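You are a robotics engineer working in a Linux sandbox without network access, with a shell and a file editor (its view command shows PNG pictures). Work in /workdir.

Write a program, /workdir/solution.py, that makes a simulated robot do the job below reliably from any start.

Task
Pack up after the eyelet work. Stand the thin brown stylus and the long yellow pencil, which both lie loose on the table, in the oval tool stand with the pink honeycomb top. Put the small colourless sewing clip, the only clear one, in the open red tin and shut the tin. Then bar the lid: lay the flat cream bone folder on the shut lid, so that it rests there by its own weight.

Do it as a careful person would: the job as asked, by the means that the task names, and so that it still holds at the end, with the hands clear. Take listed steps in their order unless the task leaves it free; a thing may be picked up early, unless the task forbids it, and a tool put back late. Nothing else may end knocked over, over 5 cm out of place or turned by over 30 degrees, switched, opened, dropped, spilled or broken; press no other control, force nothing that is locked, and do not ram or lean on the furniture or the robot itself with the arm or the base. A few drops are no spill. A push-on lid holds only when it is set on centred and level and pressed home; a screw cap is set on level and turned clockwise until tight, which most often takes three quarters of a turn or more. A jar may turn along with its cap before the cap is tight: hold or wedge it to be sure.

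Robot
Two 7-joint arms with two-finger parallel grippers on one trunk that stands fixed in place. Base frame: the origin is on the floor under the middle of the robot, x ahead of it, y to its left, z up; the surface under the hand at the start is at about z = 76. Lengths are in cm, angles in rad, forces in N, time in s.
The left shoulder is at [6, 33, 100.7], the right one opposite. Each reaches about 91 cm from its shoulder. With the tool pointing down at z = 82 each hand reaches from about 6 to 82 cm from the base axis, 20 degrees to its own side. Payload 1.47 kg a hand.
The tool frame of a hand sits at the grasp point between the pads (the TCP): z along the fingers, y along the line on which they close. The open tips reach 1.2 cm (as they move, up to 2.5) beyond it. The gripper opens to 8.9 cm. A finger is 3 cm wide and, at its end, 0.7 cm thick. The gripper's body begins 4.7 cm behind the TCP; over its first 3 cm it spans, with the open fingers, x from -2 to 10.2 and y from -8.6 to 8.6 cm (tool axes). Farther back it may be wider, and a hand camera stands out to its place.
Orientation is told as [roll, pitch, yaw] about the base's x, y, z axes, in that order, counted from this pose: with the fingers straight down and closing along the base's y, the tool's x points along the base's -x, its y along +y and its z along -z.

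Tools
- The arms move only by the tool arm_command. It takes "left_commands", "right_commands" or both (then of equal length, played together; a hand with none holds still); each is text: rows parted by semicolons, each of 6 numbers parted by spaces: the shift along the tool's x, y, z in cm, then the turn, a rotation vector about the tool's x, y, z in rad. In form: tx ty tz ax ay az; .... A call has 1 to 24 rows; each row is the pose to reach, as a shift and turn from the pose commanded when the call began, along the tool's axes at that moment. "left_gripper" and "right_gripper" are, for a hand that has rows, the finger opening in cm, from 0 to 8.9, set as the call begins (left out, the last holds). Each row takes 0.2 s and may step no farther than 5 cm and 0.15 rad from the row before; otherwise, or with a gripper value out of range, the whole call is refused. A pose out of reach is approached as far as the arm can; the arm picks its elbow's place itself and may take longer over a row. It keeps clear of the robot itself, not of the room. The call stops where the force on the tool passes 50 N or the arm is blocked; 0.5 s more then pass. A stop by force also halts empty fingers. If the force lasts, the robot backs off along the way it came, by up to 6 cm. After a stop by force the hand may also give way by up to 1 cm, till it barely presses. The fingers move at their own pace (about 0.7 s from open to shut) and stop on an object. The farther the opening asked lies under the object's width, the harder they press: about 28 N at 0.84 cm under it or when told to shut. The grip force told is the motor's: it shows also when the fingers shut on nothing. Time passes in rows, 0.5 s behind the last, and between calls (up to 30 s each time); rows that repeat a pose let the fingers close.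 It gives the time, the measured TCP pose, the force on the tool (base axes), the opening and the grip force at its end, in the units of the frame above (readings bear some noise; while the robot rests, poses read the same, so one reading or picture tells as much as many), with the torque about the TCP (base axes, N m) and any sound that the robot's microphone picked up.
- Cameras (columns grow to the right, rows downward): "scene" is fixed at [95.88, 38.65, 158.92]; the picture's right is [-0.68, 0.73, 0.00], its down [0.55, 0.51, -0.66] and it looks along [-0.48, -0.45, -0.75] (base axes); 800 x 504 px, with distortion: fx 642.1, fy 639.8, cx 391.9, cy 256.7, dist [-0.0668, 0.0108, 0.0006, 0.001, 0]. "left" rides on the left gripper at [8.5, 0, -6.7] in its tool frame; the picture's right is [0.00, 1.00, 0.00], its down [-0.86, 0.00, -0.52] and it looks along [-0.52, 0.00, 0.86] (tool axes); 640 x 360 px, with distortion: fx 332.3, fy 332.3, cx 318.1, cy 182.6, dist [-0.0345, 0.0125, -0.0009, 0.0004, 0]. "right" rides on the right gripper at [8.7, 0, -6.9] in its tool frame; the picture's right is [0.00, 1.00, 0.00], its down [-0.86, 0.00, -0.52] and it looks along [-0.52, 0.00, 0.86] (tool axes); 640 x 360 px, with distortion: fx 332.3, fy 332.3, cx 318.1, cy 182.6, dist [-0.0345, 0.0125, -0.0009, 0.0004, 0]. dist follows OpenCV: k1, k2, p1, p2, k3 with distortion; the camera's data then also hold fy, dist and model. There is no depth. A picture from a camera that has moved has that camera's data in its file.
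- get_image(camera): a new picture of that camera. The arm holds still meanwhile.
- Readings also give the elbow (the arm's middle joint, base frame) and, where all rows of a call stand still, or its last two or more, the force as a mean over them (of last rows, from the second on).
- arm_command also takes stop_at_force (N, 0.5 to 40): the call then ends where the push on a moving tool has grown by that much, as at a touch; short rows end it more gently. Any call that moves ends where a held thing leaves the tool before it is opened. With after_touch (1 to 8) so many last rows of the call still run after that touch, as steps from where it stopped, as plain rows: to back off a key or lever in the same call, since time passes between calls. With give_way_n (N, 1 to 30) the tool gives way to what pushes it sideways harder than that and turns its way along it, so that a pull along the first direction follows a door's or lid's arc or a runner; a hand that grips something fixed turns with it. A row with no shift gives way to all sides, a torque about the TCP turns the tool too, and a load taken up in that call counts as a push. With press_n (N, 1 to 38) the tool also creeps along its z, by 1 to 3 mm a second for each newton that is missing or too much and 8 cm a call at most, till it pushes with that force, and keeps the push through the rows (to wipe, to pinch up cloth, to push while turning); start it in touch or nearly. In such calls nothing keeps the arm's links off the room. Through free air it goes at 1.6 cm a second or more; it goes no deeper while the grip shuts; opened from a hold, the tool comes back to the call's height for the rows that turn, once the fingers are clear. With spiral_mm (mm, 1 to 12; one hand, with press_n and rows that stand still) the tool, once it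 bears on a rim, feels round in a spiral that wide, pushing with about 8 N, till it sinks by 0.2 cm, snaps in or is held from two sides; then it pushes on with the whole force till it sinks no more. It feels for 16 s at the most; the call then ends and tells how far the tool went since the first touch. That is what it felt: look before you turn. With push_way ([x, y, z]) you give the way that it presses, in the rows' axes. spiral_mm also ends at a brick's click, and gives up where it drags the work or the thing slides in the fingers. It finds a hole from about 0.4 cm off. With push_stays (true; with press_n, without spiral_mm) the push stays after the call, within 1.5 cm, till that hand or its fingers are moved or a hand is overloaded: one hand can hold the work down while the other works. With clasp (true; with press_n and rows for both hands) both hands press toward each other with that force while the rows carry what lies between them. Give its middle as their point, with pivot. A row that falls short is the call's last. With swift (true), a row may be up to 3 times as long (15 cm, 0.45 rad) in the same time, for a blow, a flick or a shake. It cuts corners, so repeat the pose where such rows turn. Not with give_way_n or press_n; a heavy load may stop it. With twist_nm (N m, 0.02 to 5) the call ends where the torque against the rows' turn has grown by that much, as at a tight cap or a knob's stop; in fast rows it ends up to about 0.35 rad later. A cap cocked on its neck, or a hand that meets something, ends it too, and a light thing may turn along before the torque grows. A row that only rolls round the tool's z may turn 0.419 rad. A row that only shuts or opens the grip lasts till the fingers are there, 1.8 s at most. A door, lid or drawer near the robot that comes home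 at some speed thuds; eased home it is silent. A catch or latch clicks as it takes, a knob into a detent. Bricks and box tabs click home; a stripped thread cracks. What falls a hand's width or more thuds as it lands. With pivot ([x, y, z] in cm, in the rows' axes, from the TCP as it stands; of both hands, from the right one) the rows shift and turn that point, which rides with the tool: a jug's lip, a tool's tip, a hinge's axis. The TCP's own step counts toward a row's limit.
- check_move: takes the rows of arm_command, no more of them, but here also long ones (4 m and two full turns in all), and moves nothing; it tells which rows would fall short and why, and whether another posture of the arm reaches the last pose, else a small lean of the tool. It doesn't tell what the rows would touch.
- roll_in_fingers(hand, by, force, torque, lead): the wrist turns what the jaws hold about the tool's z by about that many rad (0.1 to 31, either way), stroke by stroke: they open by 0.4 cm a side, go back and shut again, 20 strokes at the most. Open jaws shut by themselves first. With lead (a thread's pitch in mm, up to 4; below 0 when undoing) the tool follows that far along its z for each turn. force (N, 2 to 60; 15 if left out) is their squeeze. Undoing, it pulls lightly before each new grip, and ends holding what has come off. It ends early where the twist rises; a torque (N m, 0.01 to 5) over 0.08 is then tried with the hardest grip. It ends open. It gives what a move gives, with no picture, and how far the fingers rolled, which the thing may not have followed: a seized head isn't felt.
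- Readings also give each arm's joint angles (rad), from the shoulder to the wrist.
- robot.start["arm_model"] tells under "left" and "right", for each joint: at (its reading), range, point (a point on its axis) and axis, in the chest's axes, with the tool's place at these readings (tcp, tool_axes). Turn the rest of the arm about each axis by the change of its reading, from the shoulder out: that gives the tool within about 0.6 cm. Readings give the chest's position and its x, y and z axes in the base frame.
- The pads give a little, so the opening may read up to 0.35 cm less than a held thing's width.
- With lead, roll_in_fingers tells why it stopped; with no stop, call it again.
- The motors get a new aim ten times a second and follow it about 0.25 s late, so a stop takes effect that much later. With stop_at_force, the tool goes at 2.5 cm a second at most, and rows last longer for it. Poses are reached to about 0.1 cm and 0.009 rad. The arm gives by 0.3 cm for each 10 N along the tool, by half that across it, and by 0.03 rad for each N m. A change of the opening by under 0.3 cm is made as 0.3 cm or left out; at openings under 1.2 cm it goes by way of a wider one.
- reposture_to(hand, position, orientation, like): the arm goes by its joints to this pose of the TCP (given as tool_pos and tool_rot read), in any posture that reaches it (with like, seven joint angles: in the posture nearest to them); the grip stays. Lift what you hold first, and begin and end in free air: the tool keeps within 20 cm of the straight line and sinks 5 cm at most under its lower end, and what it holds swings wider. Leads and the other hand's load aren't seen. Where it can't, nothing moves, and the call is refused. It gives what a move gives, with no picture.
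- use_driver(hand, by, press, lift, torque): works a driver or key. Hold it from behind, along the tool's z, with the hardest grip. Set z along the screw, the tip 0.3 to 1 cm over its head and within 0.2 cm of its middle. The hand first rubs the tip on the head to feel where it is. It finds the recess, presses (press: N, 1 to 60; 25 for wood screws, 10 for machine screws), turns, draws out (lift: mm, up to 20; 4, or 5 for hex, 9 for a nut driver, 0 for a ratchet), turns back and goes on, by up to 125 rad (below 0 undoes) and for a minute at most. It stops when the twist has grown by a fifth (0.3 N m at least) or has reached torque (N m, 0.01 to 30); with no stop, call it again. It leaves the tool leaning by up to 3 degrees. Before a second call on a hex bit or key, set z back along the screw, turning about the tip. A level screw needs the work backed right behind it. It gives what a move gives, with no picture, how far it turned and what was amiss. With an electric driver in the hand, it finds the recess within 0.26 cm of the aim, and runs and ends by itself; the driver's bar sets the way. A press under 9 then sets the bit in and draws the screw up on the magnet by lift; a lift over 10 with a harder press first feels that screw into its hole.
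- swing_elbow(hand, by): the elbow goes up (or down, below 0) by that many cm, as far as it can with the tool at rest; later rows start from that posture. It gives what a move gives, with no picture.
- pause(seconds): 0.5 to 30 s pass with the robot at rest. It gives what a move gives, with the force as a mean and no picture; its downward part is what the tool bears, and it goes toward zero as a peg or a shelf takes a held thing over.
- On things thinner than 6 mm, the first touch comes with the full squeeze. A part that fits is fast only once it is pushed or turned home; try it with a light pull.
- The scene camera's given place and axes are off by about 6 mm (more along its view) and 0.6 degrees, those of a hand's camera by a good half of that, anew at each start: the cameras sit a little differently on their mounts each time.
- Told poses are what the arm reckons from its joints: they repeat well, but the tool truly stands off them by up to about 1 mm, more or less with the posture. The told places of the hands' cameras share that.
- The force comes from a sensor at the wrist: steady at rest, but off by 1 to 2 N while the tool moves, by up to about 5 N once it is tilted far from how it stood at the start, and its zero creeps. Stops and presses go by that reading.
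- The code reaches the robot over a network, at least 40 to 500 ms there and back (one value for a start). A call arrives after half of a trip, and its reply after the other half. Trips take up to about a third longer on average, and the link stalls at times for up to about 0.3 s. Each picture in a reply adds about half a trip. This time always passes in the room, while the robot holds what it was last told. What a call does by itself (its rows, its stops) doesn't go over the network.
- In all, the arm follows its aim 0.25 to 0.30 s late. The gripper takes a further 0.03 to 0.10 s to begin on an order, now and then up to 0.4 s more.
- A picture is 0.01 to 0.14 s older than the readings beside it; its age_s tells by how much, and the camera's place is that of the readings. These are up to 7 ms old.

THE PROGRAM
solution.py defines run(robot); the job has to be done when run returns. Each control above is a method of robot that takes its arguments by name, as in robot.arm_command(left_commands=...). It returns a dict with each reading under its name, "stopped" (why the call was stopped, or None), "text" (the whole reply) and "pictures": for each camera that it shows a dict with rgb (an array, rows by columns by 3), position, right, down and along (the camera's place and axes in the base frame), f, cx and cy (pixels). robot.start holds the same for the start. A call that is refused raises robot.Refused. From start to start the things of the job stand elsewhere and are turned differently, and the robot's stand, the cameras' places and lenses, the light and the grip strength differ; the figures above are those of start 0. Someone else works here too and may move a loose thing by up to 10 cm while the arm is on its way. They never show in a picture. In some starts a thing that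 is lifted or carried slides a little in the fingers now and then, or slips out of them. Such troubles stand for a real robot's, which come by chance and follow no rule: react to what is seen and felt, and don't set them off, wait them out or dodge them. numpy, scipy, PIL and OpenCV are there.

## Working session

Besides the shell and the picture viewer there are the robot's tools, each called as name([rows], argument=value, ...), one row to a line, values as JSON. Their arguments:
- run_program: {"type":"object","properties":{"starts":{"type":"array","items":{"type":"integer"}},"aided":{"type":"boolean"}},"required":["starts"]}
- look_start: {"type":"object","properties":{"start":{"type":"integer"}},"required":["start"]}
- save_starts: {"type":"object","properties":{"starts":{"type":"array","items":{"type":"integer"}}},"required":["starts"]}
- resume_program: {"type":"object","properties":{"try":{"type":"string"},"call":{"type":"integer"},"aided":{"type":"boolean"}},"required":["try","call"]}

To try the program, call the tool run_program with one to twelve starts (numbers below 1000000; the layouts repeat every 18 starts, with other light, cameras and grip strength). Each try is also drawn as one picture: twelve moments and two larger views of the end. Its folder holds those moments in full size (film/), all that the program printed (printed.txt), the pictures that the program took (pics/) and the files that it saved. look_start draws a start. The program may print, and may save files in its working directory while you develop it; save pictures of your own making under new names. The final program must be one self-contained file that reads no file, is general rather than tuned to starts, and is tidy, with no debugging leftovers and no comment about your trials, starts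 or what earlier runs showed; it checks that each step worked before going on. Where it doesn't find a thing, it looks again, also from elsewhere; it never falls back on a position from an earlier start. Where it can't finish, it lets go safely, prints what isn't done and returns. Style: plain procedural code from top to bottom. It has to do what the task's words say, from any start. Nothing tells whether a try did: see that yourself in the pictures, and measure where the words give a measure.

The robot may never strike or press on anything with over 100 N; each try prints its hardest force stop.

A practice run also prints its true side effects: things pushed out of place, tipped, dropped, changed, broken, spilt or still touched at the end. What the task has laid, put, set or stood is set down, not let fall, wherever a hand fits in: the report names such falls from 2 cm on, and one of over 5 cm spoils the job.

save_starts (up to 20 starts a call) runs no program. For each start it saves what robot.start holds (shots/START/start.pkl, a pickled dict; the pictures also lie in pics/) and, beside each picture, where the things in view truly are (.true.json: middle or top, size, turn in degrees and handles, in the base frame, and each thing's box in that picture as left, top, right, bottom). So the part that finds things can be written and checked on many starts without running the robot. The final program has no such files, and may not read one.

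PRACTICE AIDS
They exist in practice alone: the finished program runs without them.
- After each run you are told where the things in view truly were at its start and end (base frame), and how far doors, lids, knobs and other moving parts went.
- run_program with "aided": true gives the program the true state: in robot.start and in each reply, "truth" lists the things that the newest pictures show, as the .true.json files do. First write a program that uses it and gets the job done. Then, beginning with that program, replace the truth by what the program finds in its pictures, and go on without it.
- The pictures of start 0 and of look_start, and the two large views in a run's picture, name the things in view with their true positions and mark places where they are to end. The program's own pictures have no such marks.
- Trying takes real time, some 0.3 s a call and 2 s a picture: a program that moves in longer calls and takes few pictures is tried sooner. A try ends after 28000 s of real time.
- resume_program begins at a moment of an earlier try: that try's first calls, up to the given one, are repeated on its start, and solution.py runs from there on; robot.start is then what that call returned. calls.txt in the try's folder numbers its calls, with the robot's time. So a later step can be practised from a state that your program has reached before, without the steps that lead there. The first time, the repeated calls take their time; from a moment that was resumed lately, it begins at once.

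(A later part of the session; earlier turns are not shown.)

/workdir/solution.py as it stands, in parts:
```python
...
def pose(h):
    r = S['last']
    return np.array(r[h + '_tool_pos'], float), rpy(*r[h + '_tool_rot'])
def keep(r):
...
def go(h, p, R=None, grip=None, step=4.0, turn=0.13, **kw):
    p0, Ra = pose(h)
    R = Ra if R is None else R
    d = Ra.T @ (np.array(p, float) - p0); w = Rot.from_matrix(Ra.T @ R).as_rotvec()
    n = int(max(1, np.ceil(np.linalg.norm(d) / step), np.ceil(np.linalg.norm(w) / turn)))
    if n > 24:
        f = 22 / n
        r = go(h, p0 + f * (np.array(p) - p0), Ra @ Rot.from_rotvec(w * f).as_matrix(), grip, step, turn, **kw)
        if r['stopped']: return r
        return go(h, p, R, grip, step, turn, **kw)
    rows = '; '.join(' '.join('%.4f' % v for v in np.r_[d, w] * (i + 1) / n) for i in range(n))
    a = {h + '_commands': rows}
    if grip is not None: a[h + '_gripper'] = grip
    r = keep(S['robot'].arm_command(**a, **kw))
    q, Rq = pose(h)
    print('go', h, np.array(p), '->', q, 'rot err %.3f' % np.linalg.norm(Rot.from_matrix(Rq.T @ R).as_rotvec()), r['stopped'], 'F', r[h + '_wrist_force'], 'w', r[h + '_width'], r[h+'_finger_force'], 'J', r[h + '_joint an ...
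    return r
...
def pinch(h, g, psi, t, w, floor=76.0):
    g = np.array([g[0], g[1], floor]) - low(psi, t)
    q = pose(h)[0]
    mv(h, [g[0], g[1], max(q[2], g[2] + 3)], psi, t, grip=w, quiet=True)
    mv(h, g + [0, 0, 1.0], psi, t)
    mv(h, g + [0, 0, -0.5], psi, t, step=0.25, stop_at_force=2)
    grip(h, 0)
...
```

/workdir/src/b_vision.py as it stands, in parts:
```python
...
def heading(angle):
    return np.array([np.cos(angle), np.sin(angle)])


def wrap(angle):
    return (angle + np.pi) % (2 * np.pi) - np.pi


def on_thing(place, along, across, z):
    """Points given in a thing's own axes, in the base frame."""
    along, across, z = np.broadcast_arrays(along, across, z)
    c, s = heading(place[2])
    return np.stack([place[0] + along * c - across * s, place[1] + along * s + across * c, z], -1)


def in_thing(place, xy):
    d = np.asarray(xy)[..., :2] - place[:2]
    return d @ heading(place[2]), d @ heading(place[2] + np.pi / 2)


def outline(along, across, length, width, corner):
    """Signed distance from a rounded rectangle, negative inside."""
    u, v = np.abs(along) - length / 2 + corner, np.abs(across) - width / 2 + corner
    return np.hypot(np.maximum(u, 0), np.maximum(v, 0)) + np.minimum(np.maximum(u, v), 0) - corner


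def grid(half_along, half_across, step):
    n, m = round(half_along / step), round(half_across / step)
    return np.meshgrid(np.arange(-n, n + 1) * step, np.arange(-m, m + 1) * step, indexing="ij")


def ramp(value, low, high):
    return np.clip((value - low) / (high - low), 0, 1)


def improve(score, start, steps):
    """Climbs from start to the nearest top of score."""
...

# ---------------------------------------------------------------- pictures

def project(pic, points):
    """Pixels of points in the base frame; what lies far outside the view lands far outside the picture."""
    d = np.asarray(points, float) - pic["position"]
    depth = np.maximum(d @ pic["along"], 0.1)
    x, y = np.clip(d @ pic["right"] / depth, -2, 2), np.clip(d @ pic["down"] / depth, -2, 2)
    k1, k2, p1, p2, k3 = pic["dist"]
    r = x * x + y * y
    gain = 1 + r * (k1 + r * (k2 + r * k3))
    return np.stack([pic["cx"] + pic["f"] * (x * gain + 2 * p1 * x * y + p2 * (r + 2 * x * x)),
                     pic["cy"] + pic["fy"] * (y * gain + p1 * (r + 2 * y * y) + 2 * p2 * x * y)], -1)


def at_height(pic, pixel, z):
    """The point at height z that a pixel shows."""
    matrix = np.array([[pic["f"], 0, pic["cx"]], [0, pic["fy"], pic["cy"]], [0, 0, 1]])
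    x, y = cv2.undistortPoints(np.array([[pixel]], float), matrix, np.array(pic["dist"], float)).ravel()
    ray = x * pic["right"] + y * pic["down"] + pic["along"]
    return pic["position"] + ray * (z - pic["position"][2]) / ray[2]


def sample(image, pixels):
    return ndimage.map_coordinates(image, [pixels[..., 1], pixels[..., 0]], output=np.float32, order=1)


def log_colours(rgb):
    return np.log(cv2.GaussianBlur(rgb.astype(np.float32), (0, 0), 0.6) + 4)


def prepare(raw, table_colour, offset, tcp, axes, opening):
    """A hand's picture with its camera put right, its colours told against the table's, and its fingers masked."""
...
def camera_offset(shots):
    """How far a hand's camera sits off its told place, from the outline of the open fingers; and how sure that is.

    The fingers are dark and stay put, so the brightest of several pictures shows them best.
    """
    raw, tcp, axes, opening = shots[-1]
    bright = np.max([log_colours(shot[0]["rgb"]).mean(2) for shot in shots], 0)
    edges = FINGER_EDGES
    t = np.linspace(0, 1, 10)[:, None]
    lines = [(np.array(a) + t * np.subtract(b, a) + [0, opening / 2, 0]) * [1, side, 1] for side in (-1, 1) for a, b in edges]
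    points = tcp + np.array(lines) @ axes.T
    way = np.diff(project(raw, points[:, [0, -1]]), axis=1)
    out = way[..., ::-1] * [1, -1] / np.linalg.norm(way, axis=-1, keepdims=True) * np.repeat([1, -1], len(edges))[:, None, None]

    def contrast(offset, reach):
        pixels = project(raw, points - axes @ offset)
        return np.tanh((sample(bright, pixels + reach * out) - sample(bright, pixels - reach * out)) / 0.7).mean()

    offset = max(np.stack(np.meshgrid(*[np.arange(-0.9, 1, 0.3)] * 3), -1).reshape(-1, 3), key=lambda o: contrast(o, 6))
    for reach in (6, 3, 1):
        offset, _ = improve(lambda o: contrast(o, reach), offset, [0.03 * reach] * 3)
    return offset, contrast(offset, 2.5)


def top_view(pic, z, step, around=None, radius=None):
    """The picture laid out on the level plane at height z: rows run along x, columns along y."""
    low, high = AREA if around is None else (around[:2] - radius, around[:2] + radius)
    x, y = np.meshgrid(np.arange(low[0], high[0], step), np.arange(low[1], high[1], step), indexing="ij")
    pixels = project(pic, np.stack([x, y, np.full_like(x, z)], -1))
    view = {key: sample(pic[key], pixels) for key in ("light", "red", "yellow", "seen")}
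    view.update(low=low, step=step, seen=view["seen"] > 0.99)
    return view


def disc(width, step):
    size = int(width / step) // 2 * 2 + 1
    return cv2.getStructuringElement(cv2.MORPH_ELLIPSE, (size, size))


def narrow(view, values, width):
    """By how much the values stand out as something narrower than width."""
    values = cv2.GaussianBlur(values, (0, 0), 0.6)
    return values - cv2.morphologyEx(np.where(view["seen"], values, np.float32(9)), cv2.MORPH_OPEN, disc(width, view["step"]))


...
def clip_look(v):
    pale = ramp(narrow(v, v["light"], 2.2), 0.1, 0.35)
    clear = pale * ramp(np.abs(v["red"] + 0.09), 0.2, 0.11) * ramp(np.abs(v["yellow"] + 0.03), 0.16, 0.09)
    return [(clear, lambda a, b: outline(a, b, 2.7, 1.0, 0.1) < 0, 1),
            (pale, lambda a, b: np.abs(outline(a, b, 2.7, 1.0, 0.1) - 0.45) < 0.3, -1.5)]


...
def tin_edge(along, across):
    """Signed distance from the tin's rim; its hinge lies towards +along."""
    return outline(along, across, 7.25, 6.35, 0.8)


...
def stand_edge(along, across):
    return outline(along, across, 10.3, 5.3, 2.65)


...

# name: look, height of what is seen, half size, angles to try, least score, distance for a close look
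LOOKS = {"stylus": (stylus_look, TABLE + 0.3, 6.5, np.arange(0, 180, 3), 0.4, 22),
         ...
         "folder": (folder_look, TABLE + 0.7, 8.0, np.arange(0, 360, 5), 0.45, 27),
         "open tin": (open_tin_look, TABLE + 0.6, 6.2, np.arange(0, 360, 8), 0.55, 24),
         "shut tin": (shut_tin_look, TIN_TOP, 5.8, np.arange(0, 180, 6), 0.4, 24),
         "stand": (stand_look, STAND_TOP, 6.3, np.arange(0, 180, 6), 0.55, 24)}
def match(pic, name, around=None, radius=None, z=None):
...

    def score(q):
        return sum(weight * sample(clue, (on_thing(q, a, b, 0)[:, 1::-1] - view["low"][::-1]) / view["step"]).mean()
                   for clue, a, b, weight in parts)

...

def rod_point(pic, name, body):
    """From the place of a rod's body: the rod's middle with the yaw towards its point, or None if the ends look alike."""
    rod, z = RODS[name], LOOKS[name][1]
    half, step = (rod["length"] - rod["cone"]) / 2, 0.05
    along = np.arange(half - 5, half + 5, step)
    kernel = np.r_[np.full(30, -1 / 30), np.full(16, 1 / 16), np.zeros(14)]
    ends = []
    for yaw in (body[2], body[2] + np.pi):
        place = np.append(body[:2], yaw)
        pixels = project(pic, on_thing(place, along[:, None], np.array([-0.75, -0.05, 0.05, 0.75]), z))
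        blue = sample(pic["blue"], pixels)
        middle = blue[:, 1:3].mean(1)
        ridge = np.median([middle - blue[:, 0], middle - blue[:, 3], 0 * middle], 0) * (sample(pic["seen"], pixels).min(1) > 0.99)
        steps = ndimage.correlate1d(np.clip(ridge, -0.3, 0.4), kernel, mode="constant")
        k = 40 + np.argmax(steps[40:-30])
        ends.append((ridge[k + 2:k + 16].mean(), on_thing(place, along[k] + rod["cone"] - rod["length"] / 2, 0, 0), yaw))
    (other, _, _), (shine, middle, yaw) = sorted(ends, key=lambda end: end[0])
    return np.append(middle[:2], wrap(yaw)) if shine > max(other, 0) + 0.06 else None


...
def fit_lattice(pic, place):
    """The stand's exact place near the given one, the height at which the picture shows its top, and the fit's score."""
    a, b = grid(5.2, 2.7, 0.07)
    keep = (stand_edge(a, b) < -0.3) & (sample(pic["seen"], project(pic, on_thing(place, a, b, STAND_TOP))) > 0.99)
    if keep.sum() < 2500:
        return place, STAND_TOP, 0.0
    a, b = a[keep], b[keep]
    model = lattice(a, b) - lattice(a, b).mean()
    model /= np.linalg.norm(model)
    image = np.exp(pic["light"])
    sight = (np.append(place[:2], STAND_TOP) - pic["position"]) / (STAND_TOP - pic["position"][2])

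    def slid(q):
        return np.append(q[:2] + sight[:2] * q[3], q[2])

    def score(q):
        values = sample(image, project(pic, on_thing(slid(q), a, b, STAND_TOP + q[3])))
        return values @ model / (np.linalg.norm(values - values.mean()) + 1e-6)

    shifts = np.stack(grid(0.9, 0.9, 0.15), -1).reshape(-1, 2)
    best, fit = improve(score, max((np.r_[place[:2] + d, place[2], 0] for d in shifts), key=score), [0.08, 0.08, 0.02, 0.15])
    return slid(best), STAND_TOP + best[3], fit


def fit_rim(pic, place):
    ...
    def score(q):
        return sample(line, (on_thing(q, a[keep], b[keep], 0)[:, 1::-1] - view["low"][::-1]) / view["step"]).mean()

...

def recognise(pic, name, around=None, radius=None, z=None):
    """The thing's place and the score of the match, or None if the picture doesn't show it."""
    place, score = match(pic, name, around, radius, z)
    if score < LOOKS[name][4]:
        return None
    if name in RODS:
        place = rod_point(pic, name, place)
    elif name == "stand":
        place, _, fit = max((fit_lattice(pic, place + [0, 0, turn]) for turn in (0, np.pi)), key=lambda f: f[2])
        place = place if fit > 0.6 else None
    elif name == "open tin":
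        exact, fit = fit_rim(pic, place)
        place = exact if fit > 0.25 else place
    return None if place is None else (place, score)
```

```bash
cd /workdir; cat > src/a_head.py <<'E'
"""Pack up after the eyelet work: stylus and pencil into the stand, clip into the tin, lid shut, folder on the lid.

Lengths are in cm and angles in rad. A thing's place is (x, y, yaw) on the table. A hand's pose is
(x, y, z, spin, lean x, lean y): spin is the side on which its camera stands, lean is the way in
which the fingers point, with the angle from the vertical as its length.
"""
from types import SimpleNamespace

import cv2
import numpy as np
from scipy import ndimage, optimize
from scipy.spatial.transform import Rotation

# The table and the things
TABLE = 76.0
AREA, CELL = np.array([[20.0, -55.0], [95.0, 55.0]]), 0.5     # the part of the room that is searched and mapped
CLUTTER_TOP = TABLE + 5.0
STAND_TOP, STAND_FLOOR = TABLE + 3.4, TABLE + 0.4
HOLES = [(0.4 + 1.8 * k, 0.3) for k in (-2, -1, 0, 1)]        # the whole diamond holes, in the stand's axes
TIN_RIM, TIN_TOP, HINGE, LID_OPEN = TABLE + 1.0, TABLE + 1.15, 3.7, np.radians(115)
RODS = {"stylus": {"length": 13.0, "cone": 2.1, "width": 0.56, "grip": 8.5},
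        "pencil": {"length": 15.0, "cone": 1.5, "width": 0.72, "grip": 8.8}}
BOXES = {"stylus": [(0, 13.0, 0.56, 0.6)],                    # how far along the thing, length, width, height
         "pencil": [(0, 15.0, 0.72, 0.7)],
         "clip": [(0, 2.7, 1.0, 0.7)],
         "folder": [(0, 14.5, 1.85, 0.8)],
         "stand": [(0, 10.3, 5.3, 3.4)],
         "open tin": [(0, 7.4, 6.5, 1.0), (4.6, 1.6, 6.5, 4.5), (6.2, 1.6, 6.5, 7.9)],
         "shut tin": [(0, 7.4, 6.5, 1.15)]}

# The robot
SIDE = {"left": 1, "right": -1}
SHOULDER = {hand: np.array([6.0, 33.0 * side, 100.7]) for hand, side in SIDE.items()}
CAMERA, VIEW = np.array([8.6, 0.0, -6.8]), np.array([-0.52, 0.0, 0.854])                    # in the tool's axes
FINGER_END, FINGER_HALF, OPEN = 2.52, 1.5, 8.9
FINGER_EDGES = [((1.5, 0.75, -0.5), (1.5, 0.75, 0.8)), ((1.5, 0.6, 0.94), (1.5, 0.3, 0.94)),  # an open finger's outline,
                ((0.9, 0, 0.98), (-0.9, 0, 0.98)), ((-1.42, 0, 0.6), (-1.42, 0, -1.0))]       # with y from its pad
UP = np.array([0, 0, 1.0, 0, 0, 0])
SLANT = np.pi / 4
SEARCH = [np.array(spot) for spot in ((46.0, 20.0), (44.0, -16.0), (70.0, -6.0), (68.0, 22.0))]
TRIES = 6

job = SimpleNamespace()


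class Trouble(Exception):
    """A step didn't go as it should; it is begun again from a new look."""


E
python - <<'E'
s=open('/workdir/src/b_vision.py').read()
a=s.index('# name: look, height'); b=s.index('def rod_point')
s=s[:a]+'''# name: look, height of what is seen, half size, angles to try, least score in a close look, distance for that
LOOKS = {"stylus": (stylus_look, TABLE + 0.3, 6.5, np.arange(0, 180, 3), 0.55, 22),
         "pencil": (pencil_look, TABLE + 0.35, 7.7, np.arange(0, 180, 3), 0.55, 23),
         "clip": (clip_look, TABLE + 0.55, 3.0, np.arange(0, 180, 12), 0.55, 20),
         "folder": (folder_look, TABLE + 0.7, 8.0, np.arange(0, 360, 5), 0.5, 27),
         "open tin": (open_tin_look, TABLE + 0.6, 6.2, np.arange(0, 360, 8), 0.6, 24),
         "shut tin": (shut_tin_look, TIN_TOP, 5.8, np.arange(0, 180, 6), 0.4, 24),
         "stand": (stand_look, STAND_TOP, 6.3, np.arange(0, 180, 6), 0.7, 24)}


def match(pic, name, around, radius, z=None):
    """The place within radius of around at which the picture looks most like the thing, and the score of that."""
    look, height, half, angles = LOOKS[name][:4]
    z = height if z is None else z
    view = top_view(pic, z, 0.15 if BOXES[name][0][2] < 1.5 else 0.25, around, radius + half)
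    parts = [(np.float32(clue * view["seen"]), zone, weight) for clue, zone, weight in look(view)]
    x, y = grid(half, half, view["step"])
    rim = len(x) // 2
    best, place = -9, None
    for yaw in np.radians(angles):
        a, b = in_thing(np.array([0, 0, yaw]), np.stack([x, y], -1))
        total = sum(cv2.filter2D(clue, -1, np.float32(zone(a, b) * weight / zone(a, b).sum())) for clue, zone, weight in parts)
        _, top, _, (column, row) = cv2.minMaxLoc(total[rim:-rim, rim:-rim])
        if top > best:
            best, place = top, np.append(view["low"] + (np.array([row, column]) + rim) * view["step"], yaw)

    view = top_view(pic, z, 0.06, place, half + 2.5)
    a, b = grid(half, half, 0.09)
    parts = [(cv2.GaussianBlur(np.float32(clue * view["seen"]), (0, 0), 1), a[zone(a, b)], b[zone(a, b)], weight)
             for clue, zone, weight in look(view)]
    return improve(lambda q: sum(weight * in_view(view, clue, on_thing(q, a, b, 0)).mean() for clue, a, b, weight in parts),
                   place, [0.15, 0.15, 0.04])


'''+s[b:]
s=s.replace('''def top_view(pic, z, step, around=None, radius=None):
    """The picture laid out on the level plane at height z: rows run along x, columns along y."""
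    low, high = AREA if around is None else (around[:2] - radius, around[:2] + radius)
''','''def top_view(pic, z, step, around=None, radius=None):
    """The picture laid out on the level plane at height z: rows run along x, columns along y."""
    low, high = AREA if around is None else (around[:2] - radius, around[:2] + radius)
''')
s=s.replace('''def disc(width, step):
    size = int(width / step) // 2 * 2 + 1
    return cv2.getStructuringElement(cv2.MORPH_ELLIPSE, (size, size))


def narrow(view, values, width):
    """By how much the values stand out as something narrower than width."""
    values = cv2.GaussianBlur(values, (0, 0), 0.6)
    return values - cv2.morphologyEx(np.where(view["seen"], values, np.float32(9)), cv2.MORPH_OPEN, disc(width, view["step"]))
''','''def in_view(view, values, points):
    return sample(values, (points[..., 1::-1] - view["low"][::-1]) / view["step"])


def narrow(view, values, width):
    """By how much the values stand out as something narrower than width."""
    size = int(width / view["step"]) // 2 * 2 + 1
    disc = cv2.getStructuringElement(cv2.MORPH_ELLIPSE, (size, size))
    values = cv2.GaussianBlur(values, (0, 0), 0.6)
    return values - cv2.morphologyEx(np.where(view["seen"], values, np.float32(9)), cv2.MORPH_OPEN, disc)


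def bare_table(pic):
    """The cells of the map that the picture shows as bare table."""
    view = top_view(pic, TABLE, CELL / 2)
    light, red, yellow = (cv2.GaussianBlur(view[key], (0, 0), 0.8) for key in ("light", "red", "yellow"))
    even = ndimage.maximum_filter(light, 5) - ndimage.minimum_filter(light, 5) < 0.16
    plain = even & view["seen"] & (np.abs(light) < 0.45) & (np.abs(red) < 0.12) & (np.abs(yellow) < 0.16)
    return ndimage.binary_opening(ndimage.binary_closing(plain), iterations=3)[::2, ::2]
''')
s=s.replace('''def in_thing(place, xy):''','''def distance(a, b):
    return np.hypot(*(a[:2] - b[:2]))


def in_thing(place, xy):''')
s=s.replace('''    edges = FINGER_EDGES
''','').replace('for a, b in edges]','for a, b in FINGER_EDGES]').replace('len(edges)','len(FINGER_EDGES)')
s=s.replace('''            (pale, lambda a, b: np.abs(outline(a, b, 2.7, 1.0, 0.1) - 0.45) < 0.3, -1.5)]''','''            (pale, lambda a, b: np.abs(outline(a, b, 2.7, 1.0, 0.1) - 0.45) < 0.3, -1.5),
            (ramp(np.abs(v["light"]), 0.4, 0.7), lambda a, b: np.abs(outline(a, b, 2.7, 1.0, 0.1) - 0.9) < 0.6, -0.6)]''')
s=s.replace('''    """The stand's exact place near the given one, the height at which the picture shows its top, and the fit's score."""''','''    """The stand's exact place near the given one, by how much the picture shows its top too high, and the fit's score."""''')
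s=s.replace('return place, STAND_TOP, 0.0','return place, 0.0, 0.0')
s=s.replace('''    def slid(q):
        return np.append(q[:2] + sight[:2] * q[3], q[2])

    def score(q):
        values = sample(image, project(pic, on_thing(slid(q), a, b, STAND_TOP + q[3])))''','''    def score(q):
        values = sample(image, project(pic, on_thing(q, a, b, STAND_TOP) + sight * q[3]))''')
s=s.replace('return slid(best), STAND_TOP + best[3], fit','return best[:3], best[3], fit')
s=s.replace('''        return sample(line, (on_thing(q, a[keep], b[keep], 0)[:, 1::-1] - view["low"][::-1]) / view["step"]).mean()''','''        return in_view(view, line, on_thing(q, a[keep], b[keep], 0)).mean()''')
a=s.index('def recognise')
s=s[:a]+'''def recognise(pic, name, around, radius, z=None):
    """The thing's exact place, or None if the picture doesn't show it within radius of around."""
    place, score = match(pic, name, around, radius, z)
    if score < LOOKS[name][4]:
        return None
    if name in RODS:
        return rod_point(pic, name, place)
    if name == "stand":
        place, _, fit = max((fit_lattice(pic, place + [0, 0, turn]) for turn in (0, np.pi)), key=lambda f: f[2])
        return place if fit > 0.55 else None
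    if name == "open tin":
        exact, fit = fit_rim(pic, place)
        return exact if fit > 0.25 else place
    return place


def held_rod_end(pic, name, tip, way):
    """The pixel at which the body of a held rod ends, sought along the line on which the rod is thought to lie."""
    along = np.arange(-2.6, 1.8, 0.02) - RODS[name]["cone"]
    across = np.arange(-0.9, 0.91, 0.02)
    points = tip + along[:, None, None] * way + across[:, None] * pic["right"]
    blue = sample(pic["blue"], project(pic, points))
    width = round(RODS[name]["width"] / 0.02)
    middle = 25 + np.argmin(ndimage.uniform_filter1d(np.clip(blue[70:110], -0.35, -0.1).mean(0), width)[25:-25])
    profile = blue[:, middle - 4:middle + 5].mean(1)
    steps = ndimage.correlate1d(profile, np.r_[np.full(15, -1 / 15), 0, np.full(15, 1 / 15)], mode="nearest")
    first = np.argmax(steps > max(0.12, 0.35 * steps.max()))
    end = first + np.argmax(steps[first:first + 20])
    return project(pic, points[end, middle]) if steps[end] > 0.12 else None


def standing_rod(pics, name, stand):
    """The foot and the top of the line out of the stand on which all the pictures show the rod, and the score of that."""
    a, b = grid(4.5, 2.0, 0.4)
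    feet = on_thing(stand, a, b, STAND_TOP)[stand_edge(a, b) < -0.6]
    x, y = grid(0.36, 0.36, 0.02)
    ways = np.stack([x, y, np.ones_like(x)], -1).reshape(-1, 3)
    rise = RODS[name]["length"] - (STAND_TOP - STAND_FLOOR)
    clues = [cv2.GaussianBlur(np.float32(LOOKS[name][0](dict(pic, step=0.085, seen=pic["seen"] > 0))[0][0]), (0, 0), 1) for pic in pics]

    def scores(foot):
        points = foot + np.linspace(2, rise - 0.8, 10)[:, None, None] * ways
        return np.min([sample(clue, project(pic, points)).mean(0) for pic, clue in zip(pics, clues)], 0)

    table = np.array([scores(foot) for foot in feet])
    foot, way = np.unravel_index(table.argmax(), table.shape)
    return feet[foot], feet[foot] + rise * ways[way], table.max()


def eyelets(pic, tin):
    """The points of the tin's floor, in its own axes, that eyelets cover."""
    a, b = grid(3.5, 3.0, 0.08)
    copper = sample(pic["red"] + pic["yellow"], project(pic, on_thing(tin, a, b, TABLE + 0.4)))
    inside = tin_edge(a, b) < -0.6
    covered = ndimage.binary_opening(inside & (copper > np.median(copper[inside]) + 0.22))
    return np.column_stack([a[covered], b[covered]])


def free_spot(covered):
    """The place in the tin's own axes at which the clip has the most room between the eyelets and the walls."""
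    a, b = grid(3.7, 3.2, 0.08)
    taken = tin_edge(a, b) > -0.15
    taken[tuple(np.round((covered - [a[0, 0], b[0, 0]]) / 0.08).astype(int).T)] = True
    room = ndimage.distance_transform_edt(~taken, 0.08)
    x, y = grid(1.9, 1.9, 0.08)
    best = []
    for yaw in np.arange(0, np.pi, np.pi / 12):
        shape = outline(*in_thing(np.array([0, 0, yaw]), np.stack([x, y], -1)), 3.3, 1.0, 0.3) < 0
        least = cv2.erode(room, shape.astype(np.uint8), borderValue=0)
        k = np.argmax(cv2.GaussianBlur(least, (0, 0), 2))
        best.append((least.flat[k], a.flat[k], b.flat[k], yaw))
    return np.array(max(best)[1:])


'''
open('/workdir/src/b_vision.py','w').write(s)
E
cat > src/c_motion.py <<'E'
# ---------------------------------------------------------------- poses and room

def bearing(hand, point):
    return np.arctan2(point[1] - SHOULDER[hand][1], point[0] - SHOULDER[hand][0])


def nearer_hand(point):
    return "left" if point[1] > 0 else "right"


def hand_axes(pose):
    c, s = heading(pose[3])
    return Rotation.from_rotvec([pose[5], -pose[4], 0]).as_matrix() @ np.array([[c, s, 0], [s, -c, 0], [0, 0, -1]])


def pose_of(hand):
    """The hand's measured pose; the joints tell how far the wrist is wound."""
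    tcp, joints = job.now[hand + "_tool_pos"], job.now[hand + "_joint angles"]
    axes = Rotation.from_euler("xyz", job.now[hand + "_tool_rot"]).as_matrix() * [-1, 1, -1]
    lean = axes[:2, 2] / np.sinc(np.arccos(min(-axes[2, 2], 1)) / np.pi)
    x = Rotation.from_rotvec([-lean[1], lean[0], 0]).apply(axes[:, 0])
    wound = bearing(hand, tcp) + SIDE[hand] * (joints[4] + joints[6])
    return np.r_[tcp, wound + wrap(np.arctan2(x[1], x[0]) - wound), lean]


def in_base(pose, points):
    return pose[:3] + np.asarray(points) @ hand_axes(pose).T


def in_tool(pose, points):
    return (points - pose[:3]) @ hand_axes(pose)


def pose_with(point, carried, turn):
    """The pose with this spin and lean that brings a point carried by the tool to a point of the room."""
    return np.r_[point - in_base(np.r_[0, 0, 0, turn], carried), turn]


def pinch_pose(hand, place, grip, floor):
    """The pose in which the fingers stand on the floor astride a thing; grip is (how far along it, turn, tilt)."""
    along, turn, tilt = grip
    spot = on_thing(place, along, 0, floor)
    spin = bearing(hand, spot) + wrap(place[2] + turn - bearing(hand, spot))
    return pose_with(spot, [-FINGER_HALF * np.sign(tilt), 0, FINGER_END], np.r_[spin, tilt * heading(spin)])


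def strain(hand, pose):
    """By how many cm a pose lies outside what the arm does with ease."""
    fingers = hand_axes(pose)[:, 2]
    wrist = pose[:3] - 24.7 * fingers - SHOULDER[hand]
    reach = np.hypot(wrist @ fingers, np.linalg.norm(np.cross(wrist, fingers)) - 7.6)
    return np.maximum([reach - 62, 22 - reach, 18 - wrist[0], 20 * (abs(pose[3] - bearing(hand, pose)) - 2.6)], 0).sum()


def hand_points(opening):
    """Points over the fingers, the gripper's body with its camera, and the wrist, in the tool's axes."""
    half = opening / 2
    slices = [(FINGER_END, -1.5, 1.5, half + 0.7), (0.8, -1.5, 1.5, half + 1.4), (-1.0, -1.5, 1.5, half + 2.2),
              (-3.0, -1.5, 1.5, half + 3.2), (-4.7, -2, 10.2, half + 4.2), (-8, -4.5, 11, 7), (-14, -6, 7, 6), (-22, -7, 7, 7)]
    return np.array([(x, y, z) for z, back, front, side in slices
                     for x in np.linspace(back, front, int((front - back) / 1.4) + 2)
                     for y in np.linspace(-side, side, int(side / 0.7) + 2)])


def cells(points):
    index = np.clip(np.round((points[..., :2] - AREA[0]) / CELL).astype(int), 0, np.array(job.bare.shape) - 1)
    return index[..., 0], index[..., 1]


def note_bare(bare):
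    """Adds to the map of bare table; the rest is clutter, but for what lies before the table's front edge."""
    job.bare |= bare
    before_edge = ~np.maximum.accumulate(job.bare, 0) & job.bare.any(0)
    job.from_clutter = ndimage.distance_transform_edt(job.bare | before_edge, CELL)


def top_at(points, margin, clutter=True, but=None):
    """The height of whatever may be within margin of these points."""
    top = np.where(clutter & (job.from_clutter[cells(points)] < margin), CLUTTER_TOP, TABLE)
    for name, place in job.places.items():
        a, b = in_thing(place, points)
        for along, length, width, height in BOXES[name] * (name != but):
            top = np.maximum(top, TABLE + height * (outline(a - along, b, length, width, 0) < margin))
    for foot, end in job.standing.values():
        for point in np.linspace(foot, end, 6):
            top = np.maximum(top, (point[2] + 1.5) * (np.linalg.norm(points[..., :2] - point[:2], axis=-1) < margin + 0.6))
    return top


def lack(pose, points, margin, **what):
    """By how much the hand would have to rise for these points of it to clear everything."""
    points = in_base(pose, points)
    return (top_at(points, margin, **what) - points[:, 2]).max()


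# ---------------------------------------------------------------- moving

def command(hand, rows, opening=None, guard=None):
    """Plays the rows. True if they ended at a touch that was guarded for."""
    order = {hand + "_commands": "; ".join(" ".join(f"{value:.4f}" for value in row) for row in rows),
             hand + "_gripper": opening, "stop_at_force": guard}
    try:
        reply = job.robot.arm_command(**{key: value for key, value in order.items() if value is not None})
    except job.robot.Refused as refusal:
        raise Trouble(f"a move was refused: {refusal}")
    job.now.update(reply)
    stopped = reply["stopped"] or ""
    if job.load and ("left the tool" in stopped or reply[hand + "_width"] < 0.3):
        name, job.load = job.load.name, None
        job.places[name] = np.append(pose_of(hand)[:2], 0)
        raise Trouble(f"the {name} slipped out of the fingers")
    if stopped and guard is None:
        raise Trouble(stopped)
    return bool(stopped)


def set_opening(hand, opening):
    command(hand, [np.zeros(6)], opening)


def move(hand, *goals, opening=None, guard=None, step=3.0):
    """Takes the hand straight through the goals. True if a guarded move ended at a touch."""
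    path = [pose_of(hand)]
    for goal in goals:
        change = goal - path[-1]
        count = int(max(np.linalg.norm(change[:3]) / step, (abs(change[3]) + np.linalg.norm(change[4:])) / 0.12)) + 1
        path += list(np.linspace(path[-1], goal, count + 1)[1:])
    for first in range(1, len(path), 22):
        here, poses = pose_of(hand), path[first:first + 22]
        turns = Rotation.from_matrix([hand_axes(here).T @ hand_axes(pose) for pose in poses]).as_rotvec()
        if command(hand, np.hstack([in_tool(here, np.array(poses)[:, :3]), turns]), opening, guard):
            return True
        short = np.abs(pose_of(hand) - poses[-1])
        if short[:3].max() > 1.2 or short[3:].max() > 0.12:
            raise Trouble(f"the {hand} arm fell short")
    return False


def travel(hand, goal, opening=None):
    """Takes the hand to the goal over or round what is in the way; a load is kept low. The other hand makes room first."""
    if job.busy not in (None, hand):
        park(job.busy)
    job.busy = hand
    start = pose_of(hand)
    points = hand_points(max(job.now[hand + "_width"], opening or 0))
    if job.load:
        points = np.vstack([points, job.load.points])
    aside = np.r_[heading(np.arctan2(goal[0] - start[0], start[1] - goal[1])), 0, 0, 0, 0]
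    routes = []
    for detour in (0, -5, 5, -9, 9) if job.load else (0,):
        via = (start + goal) / 2 + detour * aside
        poses = np.vstack([np.linspace(start, via, 14), np.linspace(via, goal, 14)])
        height = max(pose[2] + lack(pose, points, 1.5 if job.load else 8) for pose in poses) + (1.5 if job.load else 2.5)
        routes.append((height + 0.15 * abs(detour) + strain(hand, via), height, via))
    _, height, via = min(routes, key=lambda route: route[0])
    start_high, via_high, goal_high = (pose + UP * max(height - pose[2], 0) for pose in (start, via, goal))
    if start_high[2] > start[2]:
        move(hand, start_high, step=1.5 if job.load else 3.0)
    move(hand, via_high, goal_high, opening=opening, step=2.5 if job.load else 3.5)
    if goal_high[2] > goal[2] and move(hand, goal, guard=6):
        raise Trouble("the hand met something on its way down")


def park(hand):
    travel(hand, np.array([35, 38 * SIDE[hand], 100, 0, 0, 0.0]), OPEN)
    job.busy = None


def lower(hand, pose, beyond, guard):
    """Lowers the hand to the pose and beyond, until it touches; how far above the pose that is."""
    if pose_of(hand)[2] < pose[2] + 1.5 or not move(hand, pose + UP, guard=guard + 2):
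        move(hand, pose - UP * beyond, guard=guard, step=0.25)
    return pose_of(hand)[2] - pose[2]


def pinch(hand, name, pose):
    """Sets the fingers down astride a thing, shuts them on it and lifts it a little."""
    place, (_, length, width, _) = job.places[name], BOXES[name][0]
    travel(hand, pose + UP * 4, width + 1.6)
    if lower(hand, pose, 0.7, 2) > 0.5:
        raise Trouble(f"a finger met something above the {name}")
    set_opening(hand, 0)
    if abs(job.now[hand + "_width"] - width) > 0.45:
        set_opening(hand, width + 1.6)
        raise Trouble(f"the fingers didn't get the {name}")
    here = pose_of(hand)
    points = on_thing(place, np.linspace(-length / 2, length / 2, 12), 0, TABLE + here[2] - pose[2])
    job.load = SimpleNamespace(name=name, place=job.places.pop(name), pose=here, points=in_tool(here, points) * [1, 0, 1])
    move(hand, here + UP * 1.5, step=0.5)


def let_go(hand, place=None, gap=1.5):
    load, job.load = job.load, None
    if place is not None:
        job.places[load.name] = place
    set_opening(hand, job.now[hand + "_width"] + gap)


def put_back():
    """Sets down what the hand still holds: where it was taken from or, failing that, right below."""
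    hand, load = job.busy, job.load
    for pose in (load.pose, np.r_[pose_of(hand)[:2], load.pose[2], pose_of(hand)[3:]]) if load else ():
        try:
            if pose is load.pose:
                travel(hand, pose + UP * 3)
            lower(hand, pose, 0.5, 3)
            let_go(hand, load.place + np.append(pose[:2] - load.pose[:2], 0))
        except Trouble as trouble:
            print(f"While putting the {load.name} back: {trouble}")
        if not job.load:
            return


def plan(name, grips, floor, targets, target_floor):
    """The hand, grip and target with which a thing is taken and set down with the least strain and crowding."""
    points = hand_points(BOXES[name][0][2] + 1.6)

    def cost(hand, place, grip, floor):
        pose = pinch_pose(hand, place, grip, floor)
        crowding = sum(max(lack(pose, points, margin, clutter=False, but=name) - 0.05, 0) for margin in (0.2, 1.2))
        return (3 * strain(hand, pose) + strain(hand, pose + UP * 15) + 3 * crowding
                + 0.03 * distance(pose, SHOULDER[hand]) + 0.3 * abs(pose[3] - bearing(hand, pose)))

    takes = [(cost(hand, job.places[name], (along, turn, tilt), floor) + extra + 3 * abs(tilt), hand, (along, turn, tilt))
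             for hand in SIDE for along, extra in grips for turn in (0, np.pi) for tilt in (0, 0.15, 0.3, 0.45, 0.6)]
    return min(((taking + cost(hand, target, grip, target_floor), hand, grip, target)
                for taking, hand, grip in sorted(takes)[:40] for target in targets), key=lambda option: option[0])[1:]


# ---------------------------------------------------------------- looking

def take_in(hand, raw):
    """Makes a picture ready for use, and learns from it about the camera and the table."""
    pose, opening = pose_of(hand), job.now[hand + "_width"]
    shot = (raw, pose[:3], hand_axes(pose), opening)
    if opening > OPEN - 0.1 and len(job.shots[hand]) < 8:
        job.shots[hand].append(shot)
        job.offset[hand] = camera_offset(job.shots[hand])
    pic = prepare(raw, job.table_colour[hand], job.offset[hand], *shot[1:])
    if not job.load and pic["along"][2] < -0.8:
        note_bare(bare_table(pic))
    return pic


def picture(hand):
    return take_in(hand, job.robot.get_image(camera=hand)["pictures"][hand])


def look(hand, target, nearest, turn=0.0):
    """A picture of a spot of the table, from as near as there is room."""
    way = bearing(hand, target)
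    tilt = np.interp(distance(target, SHOULDER[hand]), [28, 55, 80], [0, 0.45, 0.8])
    for far in np.arange(nearest, 46, 2.0):
        pose = pose_with(np.append(target[:2], TABLE), CAMERA + far * VIEW, np.r_[way + turn, tilt * heading(way)])
        if lack(pose, hand_points(OPEN), 2.5) < -1:
            break
    travel(hand, pose, OPEN)
    return picture(hand)


def sighting(pic, name, around):
    """Where a picture from afar shows something much like the thing, with the score; or None."""
    place, score = match(pic, name, around, 22)
    inside = np.all((AREA[0] + 5 < place[:2]) & (place[:2] < AREA[1] - 5))
    return (score, place) if inside and score > 0.65 * LOOKS[name][4] else None


def guesses(name):
    """Places at which the thing may be: where it was last, then whatever new looks turn up, near there and all round."""
    last = [job.places[name]] if name in job.places else []
    yield from last
    for turn in (0, 0.9):
        for spot in last + sorted(SEARCH, key=lambda spot: distance(spot, last[0]) if last else 0):
            seen = sighting(look(nearer_hand(spot), spot, 36, turn), name, spot)
            if seen:
                yield seen[1]


def find(name, hand=None):
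    """The thing's place from a close look, and that picture."""
    for count, guess in enumerate(guesses(name)):
        for _ in range(3):
            easy = hand and distance(guess, SHOULDER[hand]) < 78
            pic = look(hand if easy else nearer_hand(guess), guess, LOOKS[name][5], (0, -0.8, 0.8)[count % 3])
            place = recognise(pic, name, guess, 11)
            if place is None:
                break
            note_place(name, place)
            if distance(place, guess) < 2.5:
                return place, pic
            guess = place
    raise Trouble(f"the {name} wasn't found")


def note_place(name, place):
    """Remembers a thing's place; what stands in the stand goes with it, and the ground under a thing is no clutter."""
    if name == "stand" and job.standing:
        job.standing = {rod: on_thing(place, *in_thing(job.places[name], ends), ends[:, 2]) for rod, ends in job.standing.items()}
    job.places[name] = place
    a, b = in_thing(place, np.moveaxis(np.indices(job.bare.shape), 0, -1) * CELL + AREA[0])
    for along, length, width, height in BOXES[name] * (name != "folder"):
        note_bare(outline(a - along, b, length, width, 0) < 1.2 + 0.3 * height)


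def survey():
    """A first, rough look over the table."""
    pics = [(look(nearer_hand(spot), spot, 38), spot) for spot in SEARCH[:3]]
    for name in ("stand", "open tin", "stylus", "pencil", "clip", "folder"):
        seen = [found for found in (sighting(pic, name, spot) for pic, spot in pics) if found]
        if seen:
            note_place(name, max(seen, key=lambda found: found[0])[1])


E
sed -i 's/    return offset, contrast(offset, 2.5)/    return offset/; s/from the outline of the open fingers; and how sure that is\./from the outline of the open fingers./' src/b_vision.py
cat > src/d_steps.py <<'E'
# ---------------------------------------------------------------- the stylus and the pencil
# A rod is laid so that the hand can take it at a slant, with its point ahead of the fingers.
# Half a turn of the wrist then sets it upright, with the point in the camera's view.

def laying_place(hand, name):
    """A place on roomy bare table, between the rod and the stand, at which the hand can take the rod at a slant."""
    rod, stand = job.places[name], job.places["stand"]
    spots = np.moveaxis(np.indices(job.bare.shape), 0, -1) * CELL + AREA[0]
    room = ndimage.distance_transform_edt(job.bare & (top_at(spots, 0.5, clutter=False, but=name) <= TABLE), CELL)
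    points, options = hand_points(2.4), []
    for spot in stand[:2] + np.stack(grid(24, 24, 2), -1).reshape(-1, 2):
        place = np.append(spot, bearing(hand, spot) - 0.93 * SIDE[hand])
        free = room[cells(on_thing(place, np.linspace(-7.5, 7.5, 11), 0, 0))].min()
        if free > 1.5:
            pose = slant_pose(hand, name, place)
            options.append((3 * strain(hand, pose) + 3 * max(lack(pose, points, 1.2, but=name) - 0.05, 0)
                            + 0.2 * (distance(place, stand) + distance(place, rod)) - 2 * min(free, 6.5), tuple(place)))
    if not options:
        raise Trouble(f"there is no room to lay the {name}")
    return np.array(min(options)[1])


def slant_pose(hand, name, place):
    return pinch_pose(hand, place, (RODS[name]["length"] / 2 - RODS[name]["grip"], 0, SLANT), TABLE)


def lay_rod(name, place):
    hand, grip, _ = plan(name, [(along, abs(along)) for along in (0, -1.5, 1.5, -3, 3)], TABLE, [place], TABLE)
    pinch(hand, name, pinch_pose(hand, job.places[name], grip, TABLE))
    pose = pinch_pose(hand, place, grip, TABLE)
    travel(hand, pose + UP * 2)
    if lower(hand, pose, 0.7, 3) > 1.5:
        raise Trouble(f"something is in the way of the {name}")
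    let_go(hand, place)


def rod_line(pose, tip, held):
    tip, held = in_base(pose, [tip, held])
    return tip, (tip - held) / np.linalg.norm(tip - held)


def gauge_rod(hand, name, tip, held, turn, spot):
    """Touches the table with the upright rod and looks at it. Gives the line of sight to the end of its body and that
    end's height, both for the hand's pose at the touch."""
    pose = pose_with(np.append(spot[:2], TABLE), tip, turn)
    travel(hand, pose + UP * 2.5)
    if abs(lower(hand, pose, 2.5, 1.5)) > 2.3:
        raise Trouble(f"the {name} has shifted too far in the fingers")
    pose, pic = pose_of(hand), picture(hand)
    point, way = rod_line(pose, tip, held)
    pixel = held_rod_end(pic, name, np.append(point[:2], TABLE), way)
    if pixel is None:
        raise Trouble(f"the held {name} doesn't show as it should")
    return pose, pic, pixel


def rod_tip(name, held, pose, pic, pixel, sag=0.0):
    """The rod's point in the tool's axes, from its gauging; sag is how much lower the camera is than thought."""
    rod = RODS[name]
    end = at_height(dict(pic, position=pic["position"] - [0, 0, sag]), pixel, TABLE + rod["cone"])
    end = in_tool(pose, end + np.append(pic["along"][:2], 0) / np.linalg.norm(pic["along"][:2]) * rod["width"] / 2)
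    return end + rod["cone"] * (end - held) / np.linalg.norm(end - held)


def raise_rod(hand, name, tip, held, turn, spot):
    """Gauges the held rod, and tilts the hand until the rod is upright. Gives the hand's spin and lean, and the gauging."""
    for _ in range(3):
        gauging = gauge_rod(hand, name, tip, held, turn, spot)
        tip = rod_tip(name, held, *gauging)
        job.load.points = np.linspace(tip, tip + (held - tip) * RODS[name]["length"] / RODS[name]["grip"], 12)
        tilt = np.linalg.norm(turn[1:])
        off = np.arcsin(rod_line(gauging[0], tip, held)[1][:2] @ turn[1:] / tilt)
        if abs(off) < 0.06:
            return turn, gauging
        if abs(tilt - off - SLANT) > 0.35:
            break
        turn = turn * [1, 1 - off / tilt, 1 - off / tilt]
    raise Trouble(f"the {name} has turned too far in the fingers")


def free_hole(turn):
    """The hole that is farthest from a rod that stands already or, for the first rod, from the hand."""
    holes = on_thing(job.places["stand"], *np.transpose(HOLES), STAND_TOP)
    apart = [sum(distance(hole, end) for ends in job.standing.values() for end in ends) or hole[:2] @ turn[1:] for hole in holes]
    return HOLES[np.argmax(apart)]


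def insert_rod(hand, name, held, turn, gauging):
    """Lowers the upright rod through a hole to the stand's floor. False if it has to be gauged anew first."""
    hole, tip = free_hole(turn), rod_tip(name, held, *gauging)
    ahead = np.append(turn[1:], 0) / np.linalg.norm(turn[1:])
    travel(hand, pose_with(on_thing(job.places["stand"], *hole, STAND_TOP + 1), tip, turn))
    for nudge in (0, -0.3, 0.3, -0.6, 0.6):
        pose, pic = pose_of(hand), picture(hand)
        pixel = held_rod_end(pic, name, *rod_line(pose, tip, held))
        if pixel is None or abs(pixel[1] - gauging[2][1]) > 2.5:
            return False
        stand, sag, fit = fit_lattice(pic, job.places["stand"])
        if fit < 0.65:
            raise Trouble("the stand isn't where it was")
        stand = fit_lattice(dict(pic, position=pic["position"] - [0, 0, sag]), stand)[0]
        tip = rod_tip(name, held, *gauging, sag)
        seat = pose_with(on_thing(stand, *hole, STAND_FLOOR) + nudge * ahead, tip, turn)
        above = seat + UP * (STAND_TOP + 1 - STAND_FLOOR)
        move(hand, above - UP * 0.4)
        move(hand, seat - UP * 1.2, guard=2.5, step=0.25)
        if pose_of(hand)[2] - seat[2] < 0.9:
            job.standing[name] = on_thing(stand, *hole, np.array([STAND_TOP, STAND_FLOOR + RODS[name]["length"]]))
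            return True
        move(hand, above, step=1.0)
    raise Trouble(f"the {name} didn't go into the stand")


def stand_rod(name):
    others = [place[1] for thing, place in job.places.items() if thing == "open tin"]
    hand = "left" if others and "stand" in job.places and others[0] < job.places["stand"][1] else "right"
    find("stand", hand)
    rod, _ = find(name, hand)
    spot = laying_place(hand, name)
    if distance(rod, spot) > 3 or abs(wrap(rod[2] - spot[2])) > 0.2:
        lay_rod(name, spot)
        rod, _ = find(name, hand)
        if distance(rod, spot) > 4 or abs(wrap(rod[2] - spot[2])) > 0.25:
            raise Trouble(f"the {name} isn't where it was laid")
    pinch(hand, name, slant_pose(hand, name, rod))

    length, width, grip = (RODS[name][key] for key in ("length", "width", "grip"))
    tip, held = in_tool(job.load.pose, on_thing(rod, [length / 2, length / 2 - grip], 0, TABLE + width / 2)) * [1, 0, 1]
    turn = job.load.pose[3:] + [np.pi * SIDE[hand], 0, 0]
    for _ in range(4):
        turn, gauging = raise_rod(hand, name, tip, held, turn, rod)
        tip = rod_tip(name, held, *gauging)
        if insert_rod(hand, name, held, turn, gauging):
            let_go(hand)
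            move(hand, pose_of(hand) + np.r_[-6 * turn[1:] / np.linalg.norm(turn[1:]), 2, 0, 0, 0], step=1.5)
            return
    raise Trouble(f"the {name} keeps shifting in the fingers")


def rod_stands(name):
    stand = job.places.get("stand")
    if stand is None:
        return False
    hand = job.busy or nearer_hand(stand)
    aside = np.append(stand[:2], bearing(hand, stand))
    pics = [look(hand, on_thing(aside, -7, across, 0), 38) for across in (-11, 11)]
    stand = next((place for place in (recognise(pic, "stand", stand, 11) for pic in pics) if place is not None), stand)
    note_place("stand", stand)
    foot, top, score = standing_rod(pics, name, stand)
    job.standing.pop(name, None)
    if score > 0.4:
        job.standing[name] = np.array([foot, top])
        job.places.pop(name, None)
    return score > 0.4


# ---------------------------------------------------------------- the clip

def spot_in(tin, spot):
    return np.append(on_thing(tin, spot[0], spot[1], 0)[:2], tin[2] + spot[2])


def follow(hand, name):
    """The place of the tin as the loaded hand sees it from close above."""
    place = recognise(picture(hand), name, job.places[name], 11)
    if place is None:
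        raise Trouble("the tin isn't where it was")
    note_place(name, place)
    return place


def put_clip():
    tin, pic = find("open tin")
    spot = free_spot(eyelets(pic, tin))
    job.empty_tin = (pic, tin)
    clip, _ = find("clip", job.busy)
    floor = TIN_RIM + 0.1
    hand, grip, target = plan("clip", [(0, 0)], TABLE, [spot_in(tin, spot + [0, 0, turn]) for turn in (0, np.pi)], floor)
    spot[2] = target[2] - tin[2]
    pinch(hand, "clip", pinch_pose(hand, clip, grip, TABLE))
    for _ in range(3):
        travel(hand, pinch_pose(hand, spot_in(tin, spot), grip, floor) + UP * 7)
        before, tin = tin, follow(hand, "open tin")
        if distance(before, tin) < 1.5:
            break
    if lower(hand, pinch_pose(hand, spot_in(tin, spot), grip, floor), 0, 2) > 0.5:
        raise Trouble("something is in the way over the tin")
    let_go(hand, gap=0.6)
    job.clip_spot = spot


def clip_in_tin():
    tin, pic = find("open tin", job.busy)
    return "clip" not in job.places


# ---------------------------------------------------------------- the lid

def lid_pose(hand, tin, angle, tilt, back=0.0):
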